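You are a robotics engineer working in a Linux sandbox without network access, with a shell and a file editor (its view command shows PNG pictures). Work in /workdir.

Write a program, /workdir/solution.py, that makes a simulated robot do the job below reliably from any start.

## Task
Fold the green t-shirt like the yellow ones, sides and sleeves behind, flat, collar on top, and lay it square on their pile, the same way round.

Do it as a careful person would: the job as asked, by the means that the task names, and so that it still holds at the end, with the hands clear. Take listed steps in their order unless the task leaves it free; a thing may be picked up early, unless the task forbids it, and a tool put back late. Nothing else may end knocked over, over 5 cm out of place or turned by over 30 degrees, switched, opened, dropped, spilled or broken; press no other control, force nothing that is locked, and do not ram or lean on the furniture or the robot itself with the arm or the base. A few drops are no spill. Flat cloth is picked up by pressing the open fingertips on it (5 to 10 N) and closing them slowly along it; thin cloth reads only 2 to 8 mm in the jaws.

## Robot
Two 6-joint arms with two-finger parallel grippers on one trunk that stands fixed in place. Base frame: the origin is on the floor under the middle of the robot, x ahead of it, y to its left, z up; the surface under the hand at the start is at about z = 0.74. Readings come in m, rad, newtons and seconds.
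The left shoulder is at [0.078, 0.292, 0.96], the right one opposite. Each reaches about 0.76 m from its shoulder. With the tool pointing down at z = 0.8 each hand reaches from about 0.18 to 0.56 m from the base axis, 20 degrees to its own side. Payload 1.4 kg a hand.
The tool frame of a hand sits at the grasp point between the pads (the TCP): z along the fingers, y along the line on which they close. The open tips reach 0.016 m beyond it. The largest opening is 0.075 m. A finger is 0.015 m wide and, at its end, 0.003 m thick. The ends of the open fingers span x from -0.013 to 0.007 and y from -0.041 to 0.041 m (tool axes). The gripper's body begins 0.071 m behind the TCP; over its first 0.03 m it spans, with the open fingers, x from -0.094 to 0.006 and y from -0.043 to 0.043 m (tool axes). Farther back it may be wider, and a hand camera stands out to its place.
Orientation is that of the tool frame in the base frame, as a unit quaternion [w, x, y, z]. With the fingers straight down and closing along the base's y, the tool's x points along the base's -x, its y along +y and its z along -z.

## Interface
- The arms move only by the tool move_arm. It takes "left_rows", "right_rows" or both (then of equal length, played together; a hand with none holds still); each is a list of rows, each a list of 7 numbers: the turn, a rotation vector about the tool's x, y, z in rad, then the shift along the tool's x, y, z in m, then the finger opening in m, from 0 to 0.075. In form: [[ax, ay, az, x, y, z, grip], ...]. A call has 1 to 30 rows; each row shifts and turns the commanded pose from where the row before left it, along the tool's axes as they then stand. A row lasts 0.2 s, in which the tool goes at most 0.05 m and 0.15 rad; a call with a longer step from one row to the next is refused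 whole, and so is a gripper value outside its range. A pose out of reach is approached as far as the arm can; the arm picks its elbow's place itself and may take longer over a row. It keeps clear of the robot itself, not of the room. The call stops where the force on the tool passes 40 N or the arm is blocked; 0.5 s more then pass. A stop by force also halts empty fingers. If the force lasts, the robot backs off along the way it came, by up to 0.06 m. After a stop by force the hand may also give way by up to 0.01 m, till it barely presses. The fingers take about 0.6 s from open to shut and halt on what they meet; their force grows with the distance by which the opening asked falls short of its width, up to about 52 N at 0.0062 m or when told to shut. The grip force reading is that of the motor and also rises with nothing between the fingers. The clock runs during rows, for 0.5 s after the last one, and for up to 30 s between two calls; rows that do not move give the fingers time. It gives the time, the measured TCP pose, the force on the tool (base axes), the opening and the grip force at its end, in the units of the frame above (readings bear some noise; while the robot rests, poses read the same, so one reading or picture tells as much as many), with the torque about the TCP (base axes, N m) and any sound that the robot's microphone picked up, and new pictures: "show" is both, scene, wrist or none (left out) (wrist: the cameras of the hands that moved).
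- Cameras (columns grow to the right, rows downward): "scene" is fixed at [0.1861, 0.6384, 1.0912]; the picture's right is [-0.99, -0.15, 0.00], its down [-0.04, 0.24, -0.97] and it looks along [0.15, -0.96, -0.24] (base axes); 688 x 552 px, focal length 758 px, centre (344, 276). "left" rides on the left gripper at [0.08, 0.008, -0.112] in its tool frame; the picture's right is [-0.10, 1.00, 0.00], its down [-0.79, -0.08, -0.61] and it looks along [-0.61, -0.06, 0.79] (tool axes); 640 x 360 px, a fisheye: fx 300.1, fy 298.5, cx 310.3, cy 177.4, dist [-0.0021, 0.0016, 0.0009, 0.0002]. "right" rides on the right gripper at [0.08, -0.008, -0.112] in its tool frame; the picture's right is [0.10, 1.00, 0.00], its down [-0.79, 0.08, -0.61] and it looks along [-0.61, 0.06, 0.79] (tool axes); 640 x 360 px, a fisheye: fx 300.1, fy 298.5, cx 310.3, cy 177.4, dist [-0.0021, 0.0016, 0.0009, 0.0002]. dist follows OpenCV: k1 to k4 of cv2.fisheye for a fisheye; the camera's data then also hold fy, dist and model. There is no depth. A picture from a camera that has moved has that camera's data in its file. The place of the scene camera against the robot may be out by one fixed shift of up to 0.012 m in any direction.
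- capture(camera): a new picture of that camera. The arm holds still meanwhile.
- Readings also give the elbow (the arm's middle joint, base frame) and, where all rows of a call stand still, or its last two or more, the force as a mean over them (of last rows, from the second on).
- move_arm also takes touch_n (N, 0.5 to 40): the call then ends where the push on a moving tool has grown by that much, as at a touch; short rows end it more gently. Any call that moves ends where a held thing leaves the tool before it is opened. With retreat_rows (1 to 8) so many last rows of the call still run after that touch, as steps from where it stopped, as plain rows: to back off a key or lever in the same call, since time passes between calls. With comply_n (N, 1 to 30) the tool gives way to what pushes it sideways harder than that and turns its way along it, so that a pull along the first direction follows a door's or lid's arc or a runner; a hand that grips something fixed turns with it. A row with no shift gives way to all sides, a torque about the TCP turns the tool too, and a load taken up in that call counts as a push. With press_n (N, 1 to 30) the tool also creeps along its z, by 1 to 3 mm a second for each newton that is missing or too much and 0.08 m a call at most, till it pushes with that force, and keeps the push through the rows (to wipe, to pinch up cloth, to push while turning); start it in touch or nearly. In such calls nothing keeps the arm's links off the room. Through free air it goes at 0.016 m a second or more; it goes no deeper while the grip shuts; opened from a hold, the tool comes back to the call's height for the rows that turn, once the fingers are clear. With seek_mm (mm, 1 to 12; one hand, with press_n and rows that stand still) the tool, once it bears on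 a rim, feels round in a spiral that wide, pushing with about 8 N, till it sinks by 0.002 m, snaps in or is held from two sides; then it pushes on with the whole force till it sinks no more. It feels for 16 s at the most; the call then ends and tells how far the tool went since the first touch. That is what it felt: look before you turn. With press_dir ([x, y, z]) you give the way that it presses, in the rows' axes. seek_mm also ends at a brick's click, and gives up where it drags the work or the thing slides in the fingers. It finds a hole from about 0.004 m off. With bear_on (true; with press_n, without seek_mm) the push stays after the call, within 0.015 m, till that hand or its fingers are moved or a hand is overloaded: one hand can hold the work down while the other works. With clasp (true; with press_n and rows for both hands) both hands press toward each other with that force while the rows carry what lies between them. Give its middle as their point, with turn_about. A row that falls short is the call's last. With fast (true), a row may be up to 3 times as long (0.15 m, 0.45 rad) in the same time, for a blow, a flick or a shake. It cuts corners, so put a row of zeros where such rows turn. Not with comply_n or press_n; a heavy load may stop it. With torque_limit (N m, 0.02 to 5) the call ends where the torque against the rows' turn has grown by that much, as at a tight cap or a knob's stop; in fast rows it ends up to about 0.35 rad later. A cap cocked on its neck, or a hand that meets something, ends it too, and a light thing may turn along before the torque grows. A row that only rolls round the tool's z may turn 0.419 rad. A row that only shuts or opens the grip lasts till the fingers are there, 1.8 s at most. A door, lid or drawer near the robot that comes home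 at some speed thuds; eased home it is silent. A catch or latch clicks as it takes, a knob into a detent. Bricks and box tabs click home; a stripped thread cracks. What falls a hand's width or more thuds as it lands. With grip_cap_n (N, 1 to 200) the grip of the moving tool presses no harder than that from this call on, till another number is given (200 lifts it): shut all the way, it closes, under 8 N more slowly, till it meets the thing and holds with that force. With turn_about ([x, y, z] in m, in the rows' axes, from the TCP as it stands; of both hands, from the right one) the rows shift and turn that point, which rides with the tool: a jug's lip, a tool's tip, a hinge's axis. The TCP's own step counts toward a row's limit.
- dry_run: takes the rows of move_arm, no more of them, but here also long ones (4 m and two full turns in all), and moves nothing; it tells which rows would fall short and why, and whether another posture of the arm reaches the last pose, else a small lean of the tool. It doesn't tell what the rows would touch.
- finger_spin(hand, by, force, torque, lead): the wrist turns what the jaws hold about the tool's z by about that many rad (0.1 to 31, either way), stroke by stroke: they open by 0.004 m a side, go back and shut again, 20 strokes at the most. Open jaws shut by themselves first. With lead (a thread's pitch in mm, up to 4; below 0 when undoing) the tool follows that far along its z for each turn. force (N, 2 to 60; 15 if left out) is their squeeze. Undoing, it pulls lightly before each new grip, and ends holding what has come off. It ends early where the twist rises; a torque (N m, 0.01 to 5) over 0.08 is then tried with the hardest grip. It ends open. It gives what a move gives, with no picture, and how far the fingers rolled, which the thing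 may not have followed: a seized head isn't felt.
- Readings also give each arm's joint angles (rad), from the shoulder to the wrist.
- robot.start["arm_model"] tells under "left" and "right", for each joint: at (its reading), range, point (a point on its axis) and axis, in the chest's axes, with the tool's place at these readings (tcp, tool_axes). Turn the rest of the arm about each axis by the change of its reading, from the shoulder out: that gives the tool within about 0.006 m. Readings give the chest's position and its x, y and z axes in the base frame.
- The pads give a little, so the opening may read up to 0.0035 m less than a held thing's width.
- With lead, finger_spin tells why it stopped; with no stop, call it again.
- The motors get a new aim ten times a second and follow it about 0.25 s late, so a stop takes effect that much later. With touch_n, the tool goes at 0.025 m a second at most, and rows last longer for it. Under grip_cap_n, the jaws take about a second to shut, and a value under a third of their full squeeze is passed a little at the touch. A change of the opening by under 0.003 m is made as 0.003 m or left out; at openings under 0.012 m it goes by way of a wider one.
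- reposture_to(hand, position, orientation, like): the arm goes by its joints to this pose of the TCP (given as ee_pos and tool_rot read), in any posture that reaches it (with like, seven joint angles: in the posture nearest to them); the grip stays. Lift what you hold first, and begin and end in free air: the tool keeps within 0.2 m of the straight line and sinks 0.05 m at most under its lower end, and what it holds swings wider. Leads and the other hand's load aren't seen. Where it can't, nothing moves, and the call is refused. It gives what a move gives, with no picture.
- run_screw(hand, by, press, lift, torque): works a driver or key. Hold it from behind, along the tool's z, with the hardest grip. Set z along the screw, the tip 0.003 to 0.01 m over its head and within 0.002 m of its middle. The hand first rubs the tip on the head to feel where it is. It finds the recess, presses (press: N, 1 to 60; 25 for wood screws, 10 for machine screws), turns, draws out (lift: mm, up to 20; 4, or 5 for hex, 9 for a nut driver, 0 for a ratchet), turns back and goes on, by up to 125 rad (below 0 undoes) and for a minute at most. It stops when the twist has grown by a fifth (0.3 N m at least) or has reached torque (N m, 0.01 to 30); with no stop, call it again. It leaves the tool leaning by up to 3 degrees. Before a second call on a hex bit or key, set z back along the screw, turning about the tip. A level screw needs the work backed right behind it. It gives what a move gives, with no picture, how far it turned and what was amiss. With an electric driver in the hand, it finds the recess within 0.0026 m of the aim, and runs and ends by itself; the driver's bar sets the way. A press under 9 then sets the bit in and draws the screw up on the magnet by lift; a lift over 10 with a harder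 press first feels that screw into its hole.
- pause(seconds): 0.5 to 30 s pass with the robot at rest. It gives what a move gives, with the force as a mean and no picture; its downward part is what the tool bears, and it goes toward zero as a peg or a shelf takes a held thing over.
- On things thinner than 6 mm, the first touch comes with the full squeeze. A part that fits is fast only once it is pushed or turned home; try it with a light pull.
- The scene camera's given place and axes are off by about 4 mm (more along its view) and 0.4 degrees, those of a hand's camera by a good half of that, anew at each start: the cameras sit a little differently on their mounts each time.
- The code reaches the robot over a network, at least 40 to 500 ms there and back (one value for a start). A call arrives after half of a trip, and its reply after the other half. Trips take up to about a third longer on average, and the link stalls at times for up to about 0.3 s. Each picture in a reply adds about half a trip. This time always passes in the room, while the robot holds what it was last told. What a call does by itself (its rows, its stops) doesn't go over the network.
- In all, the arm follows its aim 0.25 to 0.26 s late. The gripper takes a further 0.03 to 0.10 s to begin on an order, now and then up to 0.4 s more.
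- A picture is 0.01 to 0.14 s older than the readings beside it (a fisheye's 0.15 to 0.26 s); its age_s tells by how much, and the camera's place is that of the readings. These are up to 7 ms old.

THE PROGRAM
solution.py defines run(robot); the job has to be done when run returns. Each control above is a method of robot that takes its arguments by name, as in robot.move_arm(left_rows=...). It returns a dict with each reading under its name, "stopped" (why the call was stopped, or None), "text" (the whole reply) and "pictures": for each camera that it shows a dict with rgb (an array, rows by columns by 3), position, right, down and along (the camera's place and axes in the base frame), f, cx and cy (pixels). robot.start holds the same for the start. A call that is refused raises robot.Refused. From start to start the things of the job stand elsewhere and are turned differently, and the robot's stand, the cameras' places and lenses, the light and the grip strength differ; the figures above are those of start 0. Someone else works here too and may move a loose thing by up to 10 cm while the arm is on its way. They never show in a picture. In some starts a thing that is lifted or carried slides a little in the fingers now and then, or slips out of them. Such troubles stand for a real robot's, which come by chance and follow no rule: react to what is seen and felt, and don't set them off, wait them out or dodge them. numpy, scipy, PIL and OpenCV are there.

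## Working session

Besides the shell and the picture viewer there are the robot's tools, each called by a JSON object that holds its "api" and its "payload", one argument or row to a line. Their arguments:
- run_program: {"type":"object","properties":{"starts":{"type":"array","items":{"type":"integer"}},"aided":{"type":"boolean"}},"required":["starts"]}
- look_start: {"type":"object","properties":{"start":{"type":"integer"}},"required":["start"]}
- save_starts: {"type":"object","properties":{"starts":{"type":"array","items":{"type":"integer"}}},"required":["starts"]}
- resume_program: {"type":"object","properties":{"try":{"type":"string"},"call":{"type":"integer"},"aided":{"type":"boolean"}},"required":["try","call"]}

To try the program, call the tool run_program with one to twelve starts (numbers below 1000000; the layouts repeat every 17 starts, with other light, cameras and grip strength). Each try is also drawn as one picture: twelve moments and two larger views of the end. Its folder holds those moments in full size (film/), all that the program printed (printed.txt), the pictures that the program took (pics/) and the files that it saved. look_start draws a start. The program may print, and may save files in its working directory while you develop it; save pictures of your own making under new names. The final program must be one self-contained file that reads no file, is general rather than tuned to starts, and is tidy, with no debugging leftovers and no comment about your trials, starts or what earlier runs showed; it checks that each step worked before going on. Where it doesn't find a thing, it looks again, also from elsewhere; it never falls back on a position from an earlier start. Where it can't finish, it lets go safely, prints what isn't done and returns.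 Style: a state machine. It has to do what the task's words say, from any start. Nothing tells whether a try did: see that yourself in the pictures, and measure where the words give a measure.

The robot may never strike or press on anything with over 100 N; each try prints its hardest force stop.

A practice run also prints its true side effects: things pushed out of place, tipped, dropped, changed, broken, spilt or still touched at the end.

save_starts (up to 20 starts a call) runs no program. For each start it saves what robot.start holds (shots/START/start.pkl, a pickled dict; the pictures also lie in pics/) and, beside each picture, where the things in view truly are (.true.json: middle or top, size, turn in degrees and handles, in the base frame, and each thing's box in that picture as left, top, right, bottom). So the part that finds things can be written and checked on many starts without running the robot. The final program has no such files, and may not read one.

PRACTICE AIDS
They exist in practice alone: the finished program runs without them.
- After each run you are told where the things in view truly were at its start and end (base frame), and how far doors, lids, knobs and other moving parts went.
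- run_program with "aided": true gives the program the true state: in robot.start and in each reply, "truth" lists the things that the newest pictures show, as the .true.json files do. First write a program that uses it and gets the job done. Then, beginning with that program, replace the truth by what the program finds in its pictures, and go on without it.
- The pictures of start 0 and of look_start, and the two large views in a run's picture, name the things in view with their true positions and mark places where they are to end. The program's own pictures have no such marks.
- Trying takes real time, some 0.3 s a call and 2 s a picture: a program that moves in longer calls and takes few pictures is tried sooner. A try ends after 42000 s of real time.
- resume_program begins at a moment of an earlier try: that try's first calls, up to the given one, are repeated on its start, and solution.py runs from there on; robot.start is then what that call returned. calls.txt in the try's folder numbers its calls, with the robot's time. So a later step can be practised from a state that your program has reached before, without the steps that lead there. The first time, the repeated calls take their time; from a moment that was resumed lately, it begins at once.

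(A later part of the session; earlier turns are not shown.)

```bash
cd /workdir; cat src/a_motion.py src/c_hands.py
```

```text
"""Fold the green t-shirt and lay it on the pile of yellow ones."""
import cv2
import numpy as np
from scipy.optimize import least_squares
from scipy.spatial.transform import Rotation

HANDS = ("left", "right")
SIDE = {"left": 1, "right": -1}
OTHER = {"left": "right", "right": "left"}
TABLE = 0.740
UP = np.array([0.0, 0.0, 1.0])


class Failed(Exception):
    """A step did not work."""


# ------------------------------------------------------------------ poses
# A pose is (x, y, z, heading, tilt, lean): the place of the fingertips and three angles in degrees.
# At zero angles the fingers point down and close along y. The heading turns them about the vertical,
# the tilt points them along the line on which they close, and the lean points them across that line.

DOWN = np.diag([-1.0, 1.0, -1.0])
TIP = np.array([-0.003, 0.0, 0.016])


def turn(vector):
    return Rotation.from_rotvec(vector).as_matrix()


def turn_vector(matrix):
    return Rotation.from_matrix(matrix).as_rotvec()


def to_frames(poses):
    """TCP places and tool axes of poses."""
    poses = np.atleast_2d(poses)
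    axes = Rotation.from_euler("ZXY", poses[:, 3:6] * [1, 1, -1], degrees=True).as_matrix() @ DOWN
    return poses[:, :3] - axes @ TIP, axes


def to_pose(place, axes):
    angles = Rotation.from_matrix(axes @ DOWN).as_euler("ZXY", degrees=True) * [1, 1, -1]
    return np.r_[place + axes @ TIP, angles]


def blend(knots, count):
    """count evenly spread samples of the polyline through knots."""
    knots = np.asarray(knots, float)
    at = np.linspace(0, len(knots) - 1, count)
    return np.maximum(0, 1 - abs(at[:, None] - np.arange(len(knots)))) @ knots


def wrapped(degrees):
    return (degrees + 180) % 360 - 180


def bearing(vector):
    return np.degrees(np.arctan2(vector[1], vector[0]))


def raised(pose, by):
    return np.asarray(pose, float) + [0, 0, by, 0, 0, 0]


# ------------------------------------------------------------------ arms

# Balls that cover the hand (x, y, z, radius in the tool frame): fingers, body, wrist, camera.
HAND_BALLS = np.array([
    [-.005, 0, 0, .016], [-.015, 0, -.035, .028], [-.070, 0, -.050, .028],
    [-.014, -.022, -.071, .024], [-.014, .022, -.071, .024], [-.074, -.022, -.071, .024], [-.074, .022, -.071, .024],
    [-.044, 0, -.095, .036], [-.044, 0, -.135, .032], [-.044, 0, -.175, .036],
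    [.020, 0, -.112, .008], [.050, 0, -.112, .008], [.083, 0, -.110, .020]])
RADII = np.r_[HAND_BALLS[:, 3], 0.036, 0.044, [0.038] * 6, 0.047, [0.04] * 4, 0.07]
# The hand's outermost corners, without and with its fingertips.
HAND_CORNERS = np.array([[x, side * y, z] for side in (-1, 1) for x, y, z in [
    (.006, .043, -.071), (-.094, .043, -.071), (-.094, .025, -.04), (.09, .005, -.1), (.095, .005, -.12)]])
ALL_CORNERS = np.vstack([HAND_CORNERS, [[x, y, .016] for x in (-.013, .007) for y in (-.016, .016)]])
BEAM = np.array([0.184, 0.876])     # front and top of the room kept round the beam that carries the arms


class Arm:
    """Kinematics of one arm, the error of its readings, and what it was last told."""

    USED = [0, 1, 3, 4, 5, 6]

    def __init__(self, model, chest):
        self.zero = np.array(model["at"])[self.USED]
        self.limits = np.array(model["range"])[self.USED]
        self.points = np.array(model["point"])[self.USED] + chest
        axes = np.array(model["axis"])[self.USED]
        self.axes = axes / np.linalg.norm(axes, axis=1, keepdims=True)
        self.tcp = np.array(model["tcp"]) + chest
        self.tool = Rotation.from_matrix(np.array(model["tool_axes"]).T).as_matrix()
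        (place,), (tool,), (joints,) = self.forward(np.array([[0, 0, 0, 0, np.pi / 2, 0]]))
        self.side = -np.sign(self.axes[0, 2])
        self.foot = joints[0, :2]
        self.shoulder = np.array([joints[1, 0] - joints[0, 0], joints[1, 2]])
        forearm = joints[3] - joints[2]
        self.lengths = np.linalg.norm(joints[2] - joints[1]), np.linalg.norm(forearm), joints[4, 2] - joints[3, 2]
        self.kink = np.arctan2(forearm[0], forearm[2])
        self.wrist_to_tcp = tool.T @ (place - joints[3] - self.lengths[2] * UP)
        self.error = np.zeros(6)      # offsets of the three wrist joints, then a shift of the TCP
        self.place = self.frame = self.grip = None

    def forward(self, q):
        """TCP places, tool axes and joint places at the joint angles q (one set in each row)."""
        frame, shift, joints = np.tile(np.eye(3), (len(q), 1, 1)), np.zeros((len(q), 3)), []
        for i in range(6):
            joints.append(frame @ self.points[i] + shift)
            frame = frame @ turn(np.outer(q[:, i] - self.zero[i], self.axes[i]))
            shift = joints[-1] - frame @ self.points[i]
        return frame @ self.tcp + shift, frame @ self.tool, np.stack(joints, 1)

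    def inverse(self, place, frame):
        """Joint angles, their margins to the limits (negative: out of reach), and the balls' middles."""
        upper, fore, last = self.lengths
        wrist = place - frame @ self.wrist_to_tcp
        flat = wrist[:, :2] - self.foot
        radius = np.linalg.norm(flat, axis=1)
        out = np.c_[flat / radius[:, None], 0 * radius]
        across = np.cross(UP, out)

        def ray(pitch):
            return np.sin(pitch)[:, None] * out + np.cos(pitch)[:, None] * UP

        fingers = frame[:, :, 2]
        pitch = np.arctan2((fingers * out).sum(1), fingers[:, 2]) % (2 * np.pi)
        span = np.c_[radius - last * np.sin(pitch), wrist[:, 2] - last * np.cos(pitch)] - self.shoulder
        stretch = ((span ** 2).sum(1) - upper ** 2 - fore ** 2) / (2 * upper * fore)
        bend = np.arccos(np.clip(stretch, -1, 1))
        lift = np.arctan2(*span.T) - np.arctan2(fore * np.sin(bend), upper + fore * np.cos(bend))
        motor = ray(pitch - np.pi / 2)
        roll = np.einsum("ni,nij->nj", motor, frame)
        q = np.c_[-self.side * np.arctan2(flat[:, 1], flat[:, 0]), lift, bend - self.kink,
                  pitch - lift - bend + self.kink,
                  np.pi / 2 + self.side * np.arcsin(np.clip((fingers * across).sum(1), -1, 1)),
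                  np.arctan2(-self.side * roll[:, 1], -roll[:, 0])]
        margins = np.c_[np.minimum(q - self.limits[:, 0], self.limits[:, 1] - q), 1.0 - stretch]
        shoulder = np.r_[self.foot, self.shoulder[1]] + self.shoulder[0] * out
        elbow = shoulder + upper * ray(lift)
        balls = np.concatenate([
            place[:, None] + HAND_BALLS[:, :3] @ frame.transpose(0, 2, 1),
            (wrist + 0.066 * motor)[:, None], (wrist - 0.05 * ray(pitch))[:, None],
            np.linspace(elbow + 0.06 * ray(lift + q[:, 2] - np.pi / 2), wrist - last * ray(pitch), 7, axis=1),
            np.linspace(shoulder, elbow, 5, axis=1)], axis=1)
        return q, margins, balls

    def wrist_axes(self, q, frame):
        """Axes of the three wrist joints, as rows."""
        azimuth, pitch = -self.side * q[:, 0], q[:, 1:4].sum(1)
        c, s = np.cos(azimuth), np.sin(azimuth)
        return np.stack([np.c_[-s, c, 0 * c], np.c_[-np.cos(pitch) * c, -np.cos(pitch) * s, np.sin(pitch)],
                         frame[:, :, 2]], 1)

    def as_read(self, poses):
        """What the readings show when the hand truly is at these poses."""
        place, frame = to_frames(poses)
        axes = self.wrist_axes(self.inverse(place, frame)[0], frame)
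        return place - self.error[3:], turn(-self.error[:3] @ axes) @ frame

    def as_true(self, place, frame, error=None):
        """Where the hand truly is when the readings show this place and frame."""
        error = self.error if error is None else error
        axes = self.wrist_axes(self.inverse(place[None], frame[None])[0], frame[None])[0]
        return place + error[3:], turn(error[:3] @ axes) @ frame


class Body:
    """Plans and plays the motions of both arms."""

    def __init__(self, robot):
        self.robot = robot
        self.reply = robot.start
        chest = np.array(robot.start["chest position"])
        self.arms = {hand: Arm(robot.start["arm_model"][hand], chest) for hand in HANDS}
        self.pile = None
        for hand, arm in self.arms.items():
            arm.place, arm.frame = self.reading(hand)
            arm.grip = 0.075

    def reading(self, hand):
        w, x, y, z = self.reply[hand + "_tool_rot"]
        return np.array(self.reply[hand + "_ee_pos"], float), Rotation.from_quat([x, y, z, w]).as_matrix()

    def pose(self, hand):
        return to_pose(*self.arms[hand].as_true(*self.reading(hand)))

    def holds(self, hand):
        return self.reply[hand + "_gripper_width"] > 0.0007

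    # Planning

    def shortfalls(self, frames):
        """By how much (m) motions lack reach, or room from the robot itself, the table and the pile."""
        balls, lacks = {}, []
        for hand, arm in self.arms.items():
            _, margins, balls[hand] = arm.inverse(*frames.get(hand, (arm.place[None], arm.frame[None])))
            if hand not in frames:
                continue
            places, axes = frames[hand]
            corners = places[:, None] + ALL_CORNERS @ axes.transpose(0, 2, 1)
            bulk, beyond = corners[:, :len(HAND_CORNERS)], corners[..., ::2] - BEAM
            lacks += [0.15 * (0.13 - margins), 0.002 - beyond.max(-1), TABLE + 0.022 - bulk[..., 2]]
            if self.pile is not None:
                lacks.append(0.016 - self.pile.distance(bulk))
        apart = np.linalg.norm(balls["left"][:, :, None] - balls["right"][:, None], axis=-1)
        lacks.append((0.034 + RADII[:, None] + RADII - apart).max(2))
        return np.maximum(0, np.concatenate([lack.ravel() for lack in lacks]))

    def plan(self, wishes, leeway):
        """Bend the angles of the wished paths as little as makes them possible.

        leeway gives, for knots along a path, the degrees of heading, tilt and lean that are cheap to give.
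        Returns the paths and their cost, which is infinite where they are still not possible."""
        hands = list(wishes)
        count = len(wishes[hands[0]])
        leeway = np.array(leeway, float)

        def paths(x):
            knots = x.reshape(len(hands), -1, 3) * leeway
            return {hand: wishes[hand] + np.c_[np.zeros((count, 3)), blend(knot, count)]
                    for hand, knot in zip(hands, knots)}

        def lacks(x):
            return self.shortfalls({hand: self.arms[hand].as_read(path) for hand, path in paths(x).items()})

        def residuals(x):
            changes = np.diff(x.reshape(len(hands), -1, 3) * leeway, axis=1) / 20
            return np.r_[x, changes.ravel(), lacks(x) / 0.002]

        fit = least_squares(residuals, np.zeros(len(hands) * leeway.size), max_nfev=25, ftol=1e-2)
        return paths(fit.x), 2 * fit.cost if lacks(fit.x).max() < 0.008 else np.inf

    def best_plan(self, choices, leeway):
        """The cheapest plan among several wishes; a cheap one is taken at once."""
        best, least = None, 45
        for wishes in choices:
            paths, cost = self.plan(wishes, leeway)
            if cost < least:
                best, least = paths, cost
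            if least < 5:
                break
        if best is None:
            raise Failed("the arms cannot make the move")
        return best

    # Moving

    def call(self, rows, **options):
        """Play rows. Returns whether they all ran."""
        self.reply = self.robot.move_arm(**{hand + "_rows": rows[hand] for hand in rows}, **options)
        whole = not self.reply["stopped"] and not any("out of reach" in key for key in self.reply)
        for hand in rows:
            arm, (place, frame) = self.arms[hand], self.reading(hand)
            if not whole:
                arm.place, arm.frame = place, frame
            elif "press_n" in options:
                push = frame @ options["press_dir"]
                arm.place = arm.place + push * ((place - arm.place) @ push + 0.004)
        return whole

    def play(self, frames, grip=None, step=0.03, **options):
        """Move through frames, given as the readings would show them, in rows no longer than step."""
        most_turn = 0.28 if options.get("fast") else 0.13
        ways, effort = {}, 0
        for hand, (places, axes) in frames.items():
            arm = self.arms[hand]
            places, axes = np.vstack([arm.place, places]), np.concatenate([arm.frame[None], axes])
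            turns = turn_vector(axes[:-1].transpose(0, 2, 1) @ axes[1:])
            ways[hand] = places, axes, turns
            effort = np.maximum(effort, np.maximum(np.linalg.norm(np.diff(places, axis=0), axis=1) / step,
                                                   np.linalg.norm(turns, axis=1) / most_turn))
        total = np.r_[0, np.cumsum(effort + 1e-6)]
        at = np.interp(np.linspace(0, total[-1], int(total[-1]) + 2)[1:], total, np.arange(len(total)))
        for part in np.array_split(at, (len(at) + 29) // 30):
            rows = {hand: [] for hand in ways}
            for hand, (places, axes, turns) in ways.items():
                arm = self.arms[hand]
                arm.grip = arm.grip if grip is None else grip
                for t in part:
                    i = min(int(t), len(turns) - 1)
                    place, frame = places[i] + (t - i) * (places[i + 1] - places[i]), axes[i] @ turn((t - i) * turns[i])
                    rows[hand].append(np.r_[turn_vector(arm.frame.T @ frame), (place - arm.place) @ arm.frame,
                                            arm.grip].tolist())
                    arm.place, arm.frame = place, frame
            if not self.call(rows, **options):
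                return False
        return True

    def follow(self, paths, **options):
        return self.play({hand: self.arms[hand].as_read(path) for hand, path in paths.items()}, **options)

    def travel(self, goals, grip=None):
        """Go through free air to the goal poses, on ways that keep clear of everything."""
        hands, count = list(goals), 19
        ends, floors = [], []
        for hand in hands:
            arm = self.arms[hand]
            ends.append([arm.inverse(arm.place[None], arm.frame[None])[0][0], arm.inverse(*arm.as_read(goals[hand]))[0][0]])
            first, last = arm.place + arm.frame @ TIP, goals[hand][:3]
            ramp = np.linspace(0, 0.8, count) * np.linalg.norm((last - first)[:2])
            floors.append(np.minimum(np.minimum(first[2] + ramp, last[2] + ramp[::-1]) - 0.008, TABLE + 0.085))
        straight = np.array([blend(pair, 4) for pair in ends])

        def frames(x):
            knots = straight + np.pad(x.reshape(len(hands), 2, 6), [(0, 0), (1, 1), (0, 0)])
            return {hand: self.arms[hand].forward(blend(knot, count))[:2] for hand, knot in zip(hands, knots)}

        def lacks(x):
            way = frames(x)
            low = [floor - (places + axes @ TIP)[:, 2] for floor, (places, axes) in zip(floors, way.values())]
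            return np.r_[self.shortfalls(way), np.maximum(0, np.ravel(low))]

        x = np.zeros(12 * len(hands))
        if lacks(x).max() > 0.004:
            x = least_squares(lambda x: np.r_[x / 0.2, lacks(x) / 0.002], x, max_nfev=20, ftol=1e-2, x_scale=0.2).x
        if lacks(x).max() > 0.025 or not self.play(frames(x), grip, step=0.06, fast=True):
            return False
        for hand in hands:
            arm, (place, frame) = self.arms[hand], self.reading(hand)
            arm.place = (arm.place + place) / 2
            arm.frame = arm.frame @ turn(turn_vector(arm.frame.T @ frame) / 2)
        return True

    def still(self, hands, grips, **options):
        """Rows that only work the fingers."""
        for hand in hands:
            self.arms[hand].grip = grips[-1]
        return self.call({hand: [[0.0] * 6 + [float(grip)] for grip in grips] for hand in hands}, **options)


# ------------------------------------------------------------------ handling cloth

OPEN = 0.075
# Degrees of heading, tilt and lean that are cheap to give: none, with both fingertips on the table, in the air.
FIXED, LEVEL, LOOSE = [0.1, 0.1, 0.1], [12, 1.2, 15], [22, 17, 25]


def mirrored(pose, hand):
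    """A pose given for the left hand, for either hand."""
    return np.array(pose, float) * [1, SIDE[hand], 1, SIDE[hand], SIDE[hand], 1]


PARKED = {hand: mirrored([0.36, 0.33, 0.93, 0, 0, 0], hand) for hand in HANDS}


def arc(first, last, height, count=11):
    """A path that rises steeply from one pose and sinks steeply to another."""
    time = np.linspace(0, 1, count)
    share = 0.5 * time + 0.25 * (1 - np.cos(np.pi * time))
    path = first + np.outer(share, last - first)
    path[:, 2] += height * (1 - abs(2 * share - 1) ** 1.4) ** (1 / 1.4)
    return path


def tow_path(first, last, pile, foot, height, count=24):
    """Places, headings and heights that take a towed corner from one spot on the table to another on the pile.

    The cloth follows like a trailer, whose drawbar is the shorter the higher the corner is held."""
    reach, sharpest = 0.61, 50

    def drive(x):
        step, spots = x[0] / count, [[*first.origin, np.radians(first.heading), 0.025]]
        for i, steering in enumerate(np.radians(blend(x[1:], count))):
            east, north, heading, lift = spots[-1]
            turning = np.sin(steering) * step / (0.165 - 0.4 * lift)
            course = heading + turning / 2 + steering
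            place = np.array([east + step * np.cos(course), north + step * np.sin(course), TABLE])
            lift = min(np.interp(pile.distance(place), [0.03, 0.15], [height, 0.025]),
                       pile.height + 0.018 + 0.8 * step * (count - 1 - i))
            spots.append([*place[:2], heading + turning, lift])
        spots = np.array(spots)
        return spots[:, :2], np.degrees(spots[:, 2]), spots[:, 3]

    def residuals(x):
        places, headings, _ = drive(x)
        too_far = np.maximum(np.linalg.norm(places - foot, axis=1) - reach, 0)
        past_corner = np.maximum(((pile.local(places) - [0.085, 0.1]) * [1, -1]).min(1), 0)
        return np.r_[(places[-1] - last.origin) / 0.0005, headings[-1] - last.heading, too_far / 0.01,
                     past_corner / 0.015, x[0] / 0.2, x[1:] / 40, np.maximum(abs(x[1:]) - sharpest, 0) / 5,
                     np.diff(x[1:]) / 25]

    steering = np.clip((last.heading - first.heading) / 4, -45, 45)
    guess = np.r_[np.linalg.norm(last.origin - first.origin) * (1 + abs(steering) / 120), [steering] * 5]
    return drive(least_squares(residuals, guess, x_scale=[0.1] + [20] * 5, max_nfev=40).x)


class Hands(Body):
    """Looks, presses, pinches, carries and lets go."""

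    def go(self, goals, grip=None):
        for _ in range(2):
            if self.travel(goals, grip):
                return
        idle = {hand: PARKED[hand] for hand in HANDS}
        if not (self.travel(idle, grip) and self.travel(goals, grip)):
            raise Failed("an arm found no free way")

    def views(self, hands):
        self.call({hand: [[0.0] * 6 + [self.arms[hand].grip]] for hand in hands}, show="wrist")
        return [View(self, hand, self.reply["pictures"][hand]) for hand in hands]

    def look(self, poses, opening):
        paths, _ = self.plan({hand: np.array([pose], float) for hand, pose in poses.items()}, [[15, 10, 8]])
        self.go({hand: path[0] for hand, path in paths.items()}, opening)
        return self.views(poses)

    def here(self, hand, heading=0):
        """The hand's place as measured and its angles as told, with the heading nearest to the given one."""
        arm = self.arms[hand]
        pose = np.r_[self.pose(hand)[:3], to_pose(*arm.as_true(arm.place, arm.frame))[3:]]
        pose[3] = heading + wrapped(pose[3] - heading)
        return pose

    def rise(self, hands, by=0.04):
        wishes = {hand: np.array([self.here(hand), raised(self.here(hand), by)]) for hand in hands}
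        self.follow({hand: path[1:] for hand, path in self.plan(wishes, [FIXED, [8, 8, 8]])[0].items()})

    def hover(self, paths, level, opening):
        """Go a little above the places on this level where the paths begin."""
        wishes = {hand: np.array([np.r_[path[0, :2], level + 0.04, path[0, 3:]]]) for hand, path in paths.items()}
        self.go({hand: path[0] for hand, path in self.plan(wishes, [[3, 3, 3]])[0].items()}, opening)

    def downward(self, hands, force):
        """The options that make these hands press straight down."""
        push = -sum(self.arms[hand].frame[2] for hand in hands)
        return {"press_n": force, "press_dir": (push / np.linalg.norm(push)).tolist()}

    def press(self, poses, level, force):
        """Set the open fingertips down on cloth that is expected at this level."""
        paths = {}
        for hand, pose in poses.items():
            low = np.r_[pose[:2], level + 0.003 + 0.01 * abs(np.sin(np.radians(pose[5]))), pose[3:]]
            paths[hand] = np.array([raised(low, 0.022), low])
        if not self.follow(paths, step=0.014):
            raise Failed("a hand did not get down to the cloth")
        for rows in (5, 3, 3):
            self.call({hand: [[0.0] * 6 + [self.arms[hand].grip]] * rows for hand in paths}, **self.downward(paths, force))
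            paths = [hand for hand in paths if self.reply[hand + "_wrist_force"][2] < 0.4 * force]
            if not paths:
                break

    def slide(self, paths, force, opening):
        """Press on the spread cloth and push it along the paths."""
        self.hover(paths, CLOTH + 0.005, opening)
        for view in self.views(paths):
            if not view.sample(view.masks["green"], paths[view.hand][None, :1, :2], CLOTH).all():
                raise Failed("the cloth is not where it was")
        self.press({hand: path[0] for hand, path in paths.items()}, CLOTH, force)
        for hand, path in paths.items():
            path[:, 2] = self.pose(hand)[2] - 0.003
        self.follow({hand: path[1:] for hand, path in paths.items()}, step=0.014, **self.downward(paths, force))
        self.rise(paths)

    def pinch(self, paths, edges, opening, level=CLOTH, corner=False):
        """Pinch the cloth's rim where the paths begin, and return the paths from where it is held.

        edges are the spots on the rim there, with u outward. A hand that misses takes a deeper bite."""
        paths = {hand: path.copy() for hand, path in paths.items()}
        edges, empty = dict(edges), list(paths)
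        self.hover(paths, level, opening)
        for deeper in (0, 0.004, 0.009):
            for view in self.views(empty):
                hand, points = view.hand, rim_points([view], level)
                seen = onto_corner(points, edges[hand], 0.035, 0.03) if corner else onto_rim(points, edges[hand], 0.012, 0.025)
                if seen is None:
                    raise Failed("the cloth's edge is not where it was")
                paths[hand][:, :2] += seen.origin - edges[hand].origin
                edges[hand] = seen
            outward = {hand: np.r_[edges[hand].axes[:, 0], 0, 0, 0, 0] for hand in empty}
            self.press({hand: paths[hand][0] - deeper * outward[hand] for hand in empty}, level, 7)
            self.still(empty, [0.0])
            for hand in filter(self.holds, empty):
                paths[hand] += np.outer(np.linspace(-deeper, 2.5 * deeper, len(paths[hand])), outward[hand])
            empty = [hand for hand in empty if not self.holds(hand)]
            if not empty:
                return paths
            opening = min(opening + 0.008, OPEN)
            self.rise(empty)
            self.still(empty, [opening])
        raise Failed("the fingers got no hold of the cloth")

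    def carry(self, paths, step=0.025):
        """Follow the paths with cloth in the hands. Returns whether it arrived in all of them."""
        return self.follow({hand: path[1:] for hand, path in paths.items()}, step=step) and all(map(self.holds, paths))

    def catch_up(self, hand, goal):
        """Make up for the way by which the soft arm has fallen short of its goal."""
        short = goal[:3] - self.pose(hand)[:3]
        if np.linalg.norm(short[:2]) > 0.004:
            self.follow({hand: np.array([goal + np.r_[short, 0, 0, 0]])})

    def release(self, wipes, opening=0.02):
        """Open the fingers a little and draw them off by the wipes, which lays the pinched rim down flat."""
        self.still(wipes, [opening])
        wishes = {}
        for hand, wipe in wipes.items():
            clear = self.here(hand) + np.r_[wipe, 0, 0, 0]
            wishes[hand] = np.array([self.here(hand), clear, raised(clear, 0.03)])
        paths, _ = self.plan(wishes, [FIXED, [15, 15, 15], LOOSE])
        if not self.follow({hand: path[1:] for hand, path in paths.items()}, step=0.025):
            for hand in wipes:
                self.rise([hand])

    def let_go(self):
        """Open both hands gently and lift those that are down at the cloth."""
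        for hand in HANDS:
            if self.arms[hand].grip < 0.02:
                self.still([hand], [0.025])
            if self.pose(hand)[2] < TABLE + 0.08:
                self.rise([hand], 0.06)
```

```bash
cd /workdir; cat src/b_camera.py
```

```text
# ------------------------------------------------------------------ pictures

# Half the outline of the spread shirt: (along the shirt from its hem, across from its middle).
HALF_SHIRT = np.array([[0, .1505], [.2305, .150], [.217, .188], [.298, .2365], [.306, .2305], [.3485, .1523],
                       [.3854, .064], [.396, .05], [.3845, .027]])
SHIRT = np.vstack([HALF_SHIRT * [1, -1], [[.382, 0]], HALF_SHIRT[::-1]])
CLOTH = TABLE + 0.002
# The same for a folded shirt of the pile, from its middle.
HALF_FOLDED = np.array([[-.097, .02], [-.093, .055], [-.082, .08], [.06, .086], [.074, .075], [.08, .06], [.091, .047]])
FOLDED = np.vstack([HALF_FOLDED * [1, -1], [[.085, 0]], HALF_FOLDED[::-1]])


class Spot:
    """A place and heading (degrees) on the table, with axes u ahead and v to the left."""

    def __init__(self, x, y, heading):
        self.origin, self.heading = np.array([x, y], float), float(heading)
        self.axes = turn([0, 0, np.radians(heading)])[:2, :2]

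    def world(self, points):
        return self.origin + np.asarray(points) @ self.axes.T

    def local(self, points):
        return (np.asarray(points)[..., :2] - self.origin) @ self.axes

    def moved(self, u, v, heading=0):
        return Spot(*self.world([u, v]), self.heading + heading)

    def pose(self, u, v, height, heading=0, tilt=0, lean=0):
        return np.r_[self.world([u, v]), TABLE + height, self.heading + heading, tilt, lean]


class Pile(Spot):
    """The pile of folded shirts, with u toward the collar."""

    length, width, height = 0.199, 0.18, 0.041

    def distance(self, points):
        beyond = np.concatenate([abs(self.local(points)) - [self.length / 2, self.width / 2],
                                 points[..., 2:] - TABLE - self.height], -1)
        return np.linalg.norm(np.maximum(beyond, 0), axis=-1) + np.minimum(beyond.max(-1), 0)


PILE_TOP = TABLE + Pile.height
PILE_RIM = PILE_TOP - 0.01


def outside(points, polygon):
    """Signed distances of points from an anticlockwise polygon."""
    sides = np.roll(polygon, -1, 0) - polygon
    offsets = points[:, None] - polygon
    offsets = offsets - np.clip((offsets * sides).sum(-1) / (sides ** 2).sum(-1), 0, 1)[..., None] * sides
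    nearest = (offsets ** 2).sum(-1).argmin(1)
    offsets, sides = offsets[np.arange(len(points)), nearest], sides[nearest]
    return np.linalg.norm(offsets, axis=1) * np.sign(offsets[:, 0] * sides[:, 1] - offsets[:, 1] * sides[:, 0])


def blobs(score, low, high):
    """The patches where score is over low and on average over high."""
    mask = cv2.morphologyEx((score > low).astype(np.uint8), cv2.MORPH_OPEN, np.ones((3, 3), np.uint8))
    _, labels = cv2.connectedComponents(mask)
    sizes = np.bincount(labels.ravel())
    return ((sizes > 150) & (np.bincount(labels.ravel(), score.ravel()) > high * sizes))[labels] & (labels > 0)


def rim(mask, hue, clear):
    """The clear pixels on the rim of mask, each moved to where the hue has half faded."""
    contours, _ = cv2.findContours(mask.astype(np.uint8), cv2.RETR_EXTERNAL, cv2.CHAIN_APPROX_NONE)
    pixels = np.vstack([np.zeros((0, 2), int)] + [contour[::3, 0] for contour in contours])
    pixels = pixels[clear[pixels[:, 1], pixels[:, 0]]]
    if not len(pixels):
        return pixels.astype(float)
    slope = np.stack(np.gradient(cv2.GaussianBlur(mask.astype(np.float32), (0, 0), 2))[::-1], -1)
    outward = -slope[pixels[:, 1], pixels[:, 0]]
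    outward /= np.linalg.norm(outward, axis=1, keepdims=True) + 1e-9
    steps = np.arange(-4, 4.01, 0.25)
    line = (pixels[:, None] + outward[:, None] * steps[:, None]).astype(np.float32)
    profile = cv2.remap(hue, line[..., 0], line[..., 1], cv2.INTER_LINEAR)
    inside = (profile > (profile[:, :1] + profile[:, -1:]) / 2).sum(1)
    return pixels + outward * (steps[0] + 0.25 * inside - 0.125)[:, None]


def grown(mask, pixels):
    return cv2.dilate(mask.astype(np.uint8), np.ones((2 * pixels + 1,) * 2, np.uint8), borderValue=1) > 0


class View:
    """A picture of a hand's camera."""

    FINGER = np.array([[.007, 0, .016], [.007, .003, .016], [-.06, 0, -.06], [.006, .031, -.058], [.006, .02, -.1]])

    def __init__(self, body, hand, picture):
        self.hand, self.arm, self.picture = hand, body.arms[hand], picture
        self.place, self.frame = body.reading(hand)
        axes = Rotation.from_matrix(np.array([picture["right"], picture["down"], picture["along"]]).T).as_matrix()
        self.mount = (picture["position"] - self.place) @ self.frame, self.frame.T @ axes
        self.focus = np.array([picture["f"], picture.get("fy", picture["f"])])
        self.centre = np.array([picture["cx"], picture["cy"]])
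        self.clear = ~grown(self.hidden(body.reply[hand + "_gripper_width"]), 5)
        red, green, blue = cv2.split(cv2.GaussianBlur(picture["rgb"].astype(np.float32), (0, 0), 0.9))
        self.masks = {"green": blobs(np.minimum(green - red, green - blue) / (green + 8), 0.11, 0.15),
                      "yellow": blobs((np.minimum(red, green) - blue) / (green + 8), 0.3, 0.41)}
        uncovered = self.clear & ~grown(self.masks["green"], 5)
        self.rims = {"green": self.rays(rim(self.masks["green"], 2 * green - red - blue, self.clear)),
                     "yellow": self.rays(rim(self.masks["yellow"], green - blue, uncovered))}
        self.bright = red > 0.45 * np.percentile(red, 95)

    def hidden(self, opening):
        """The pixels that show the hand itself or lie outside the lens."""
        rows, columns = self.picture["rgb"].shape[:2]
        mask = cv2.circle(np.ones((rows, columns), np.uint8), self.centre.astype(int).tolist(), int(1.04 * self.focus[0]), 0, -1)
        mask[int(0.73 * rows):] = 1
        place, frame = self.arm.as_true(self.place, self.frame)
        for side in (1, -1):
            corners = self.pixels(place + ((self.FINGER + [0, opening / 2, 0]) * [1, side, 1]) @ frame.T)
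            cv2.fillConvexPoly(mask, cv2.convexHull(corners.astype(np.int32)), 1)
        return mask

    def bend(self, angle):
        return np.polyval([*self.picture["dist"][::-1], 1], angle ** 2)

    def rays(self, pixels):
        flat = (pixels - self.centre) / self.focus
        radius = np.linalg.norm(flat, axis=1) + 1e-9
        angle = radius / self.bend(radius / self.bend(radius))
        return np.c_[flat * (np.sin(angle) / radius)[:, None], np.cos(angle)]

    def camera(self, error=None):
        place, frame = self.arm.as_true(self.place, self.frame, error)
        return place + frame @ self.mount[0], frame @ self.mount[1]

    def ground(self, rays, z, error=None):
        """Where rays meet the level z."""
        place, axes = self.camera(error)
        rays = rays @ axes.T
        return place + rays * ((z - place[2]) / np.minimum(rays[:, 2], -0.02))[:, None]

    def pixels(self, points):
        place, axes = self.camera()
        seen = (points - place) @ axes
        radius = np.linalg.norm(seen[..., :2], axis=-1) + 1e-9
        angle = np.arctan2(radius, seen[..., 2])
        return self.centre + self.focus * seen[..., :2] * (angle * self.bend(angle) / radius)[..., None]

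    def sample(self, mask, flat, z):
        """The mask at the places flat on the level z."""
        pixels = self.pixels(np.concatenate([flat, flat[..., :1] * 0 + z], -1)).astype(np.float32)
        return cv2.remap(mask.astype(np.uint8), pixels[..., 0], pixels[..., 1], cv2.INTER_NEAREST) > 0

    def misfit(self, rays, z, spot, outline, error=None):
        """By about how many pixels rays miss an outline that lies at spot on the level z."""
        points, (place, _) = self.ground(rays, z, error), self.camera(error)
        reach = np.linalg.norm(points - place, axis=1)
        return outside(spot.local(points), outline) * self.focus[0] * np.sqrt((place[2] - z) / reach ** 3)


def search(views, colour, z, outline, headings=range(-180, 180, 6)):
    """The rough place of an outline of this colour on the table, and the share of it that is seen filled."""
    cell = 0.008
    flat = np.dstack(np.mgrid[-0.1:1.0:cell, -0.9:0.7:cell])
    votes, counts = 0, 0
    for view in views:
        mask = view.masks[colour]
        weight = np.linalg.norm(np.dstack([flat, flat[..., 0] * 0 + z]) - view.camera()[0], axis=-1) ** -3
        yes, no = view.sample(mask, flat, z), view.sample(view.bright & ~mask, flat, z)
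        votes, counts = votes + weight * yes - weight * no, counts + weight * (yes | no)
    evidence, found = (votes / (counts + 1)).astype(np.float32), []
    middle = (outline.min(0) + outline.max(0)) / 2
    half = int(np.linalg.norm(outline - middle, axis=1).max() / cell) + 1
    for heading in headings:
        corners = Spot(0, 0, heading).world(outline - middle)[:, ::-1] / cell + half
        stencil = cv2.fillPoly(np.zeros((2 * half + 1,) * 2, np.float32), [np.round(corners).astype(np.int32)], 1)
        scores = cv2.filter2D(evidence, -1, stencil / stencil.sum())
        best = np.unravel_index(scores.argmax(), scores.shape)
        found.append((Spot(*flat[best], heading).moved(*-middle), scores[best]))
    return max(found, key=lambda item: item[1])


def settle(residuals, count, scales=(12, 4, 1.5)):
    """Robust least squares from zero, ever less tolerant of outliers."""
    x = np.zeros(count)
    for scale in scales:
        x = least_squares(residuals, x, loss="cauchy", f_scale=scale, max_nfev=12, ftol=1e-3).x
    return x


def find_shirt(views):
    """The spread shirt's place. Its outline also tells the errors of the wrists, which are set here."""
    rough, score = search(views, "green", CLOTH, SHIRT)
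    views = [view for view in views if len(view.rims["green"]) > 20]
    if score < 0.5 or {view.hand for view in views} != set(HANDS):
        return None

    def unpack(x):
        errors = {hand: np.r_[0.05 * x[3 + 3 * i:6 + 3 * i], 0, 0, 0] for i, hand in enumerate(HANDS)}
        return rough.moved(*x[:3] * [0.02, 0.02, 4]), errors

    def residuals(x):
        spot, errors = unpack(x)
        return np.concatenate([view.misfit(view.rims["green"][::2], CLOTH, spot, SHIRT, errors[view.hand])
                               for view in views] + [2 * x[3:]])

    x = settle(residuals, 9)
    if np.median(abs(residuals(x))) > 2.5:
        return None
    spot, errors = unpack(x)
    for view in views:
        view.arm.error = errors[view.hand]
    return spot


def find_pile(views):
    """The pile's place. Its outline and its print, which lies toward the fold, tell where the collar is."""
    rough, score = search(views, "yellow", PILE_RIM, FOLDED)
    views = [view for view in views if len(view.rims["yellow"]) > 20]
    if score < 0.4 or not views:
        return None
    fits = []
    for quarter in range(4):
        def place(x):
            return rough.moved(*x[:3] * [0.01, 0.01, 4] + [0, 0, 90 * quarter])

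        def residuals(x):
            return np.concatenate([view.misfit(view.rims["yellow"][::2], PILE_RIM, place(x), FOLDED * (1 + 0.03 * x[3:]))
                                   for view in views] + [x[3:]])

        x = settle(residuals, 5, (12, 4))
        patch = place(x).world(np.dstack(np.mgrid[-.085:-.02:.004, -.035:.035:.004]))
        printed = np.mean([view.sample(view.bright & ~view.masks["yellow"], patch, PILE_TOP) for view in views])
        fits.append((np.minimum(abs(residuals(x)), 6).mean() - 10 * printed, place(x)))
    spot = min(fits, key=lambda fit: fit[0])[1]
    return Pile(*spot.origin, wrapped(spot.heading))


def follow_pile(views, pile):
    """The covered pile, shifted as little as takes in all the yellow that shows."""
    points = np.vstack([view.ground(view.rims["yellow"], PILE_RIM) for view in views])
    points = points[pile.distance(points) < 0.15]

    def residuals(x):
        beyond = outside(pile.moved(*0.01 * x).local(points), FOLDED) - 0.004
        return np.r_[np.maximum(beyond, 0) / 0.002, x]

    return Pile(*pile.world(0.01 * settle(residuals, 2)), pile.heading)


def find_pack(views, near, z):
    """The rectangle round the folded shirt near this place: its middle, with u away from the print, and its size."""
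    cell = 0.002
    flat = near + np.dstack(np.mgrid[-0.3:0.3:cell, -0.3:0.3:cell])
    green = np.array([view.sample(view.masks["green"], flat, z) for view in views])
    other = np.array([view.sample(view.clear & ~view.masks["green"], flat, z) for view in views])
    covered = cv2.morphologyEx((green.any(0) & ~other.any(0)).astype(np.uint8), cv2.MORPH_OPEN, np.ones((3, 3), np.uint8))
    contours = cv2.findContours(covered, cv2.RETR_EXTERNAL, cv2.CHAIN_APPROX_SIMPLE)[0]
    contours = [contour for contour in contours if cv2.contourArea(contour) * cell ** 2 > 0.01]
    if not contours:
        return None, None
    (column, row), size, angle = cv2.minAreaRect(max(contours, key=cv2.contourArea))
    spot, size = Spot(*flat[0, 0] + cell * np.array([row, column]), 90 - angle), cell * (np.array(size) + 1)
    local = spot.local(flat)
    printed = local[other.any(0) & (abs(local) < size / 2 - 0.03).all(-1)].sum(0)
    quarters = round(bearing(-printed) / 90)
    return Spot(*spot.origin, wrapped(spot.heading + 90 * quarters)), np.roll(size, quarters)


def rim_points(views, z):
    return np.vstack([view.ground(view.rims["green"], z) for view in views])[:, :2]


def onto_rim(points, spot, window, reach):
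    """spot moved along its u onto the rim that runs across it within reach; None if none is seen."""
    local = spot.local(points)
    near = (abs(local) < [reach, window]).all(1)
    return spot.moved(np.median(local[near, 0]), 0) if near.sum() >= 3 else None


def onto_corner(points, spot, window, reach):
    """spot moved onto the corner of the rim that points along its u; None if none is seen."""
    local = spot.local(points)
    local = local[(abs(local) < [reach, window]).all(1)]
    if len(local) < 6:
        return None
    tip = np.sort(local[:, 0])[-2]
    return spot.moved(tip, np.median(local[local[:, 0] > tip - 0.01, 1]))


def fit_part(points, spot, outline, about, radius):
    """spot moved so that the part of the outline round the point about lies on the rim."""
    for scale in (radius / 8, 0.006, 0.003):
        pivot = spot.moved(*about)
        near = points[np.linalg.norm(points - pivot.origin, axis=1) < radius + 2 * scale]
        if len(near) < 12:
            return spot

        def place(x):
            return pivot.moved(*x * [0.01, 0.01, 5]).moved(*-np.array(about))

        def residuals(x):
            return np.r_[outside(place(x).local(near), outline) / scale, x * 0.005 / scale]

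        spot = place(settle(residuals, 3, [1]))
    return spot
```

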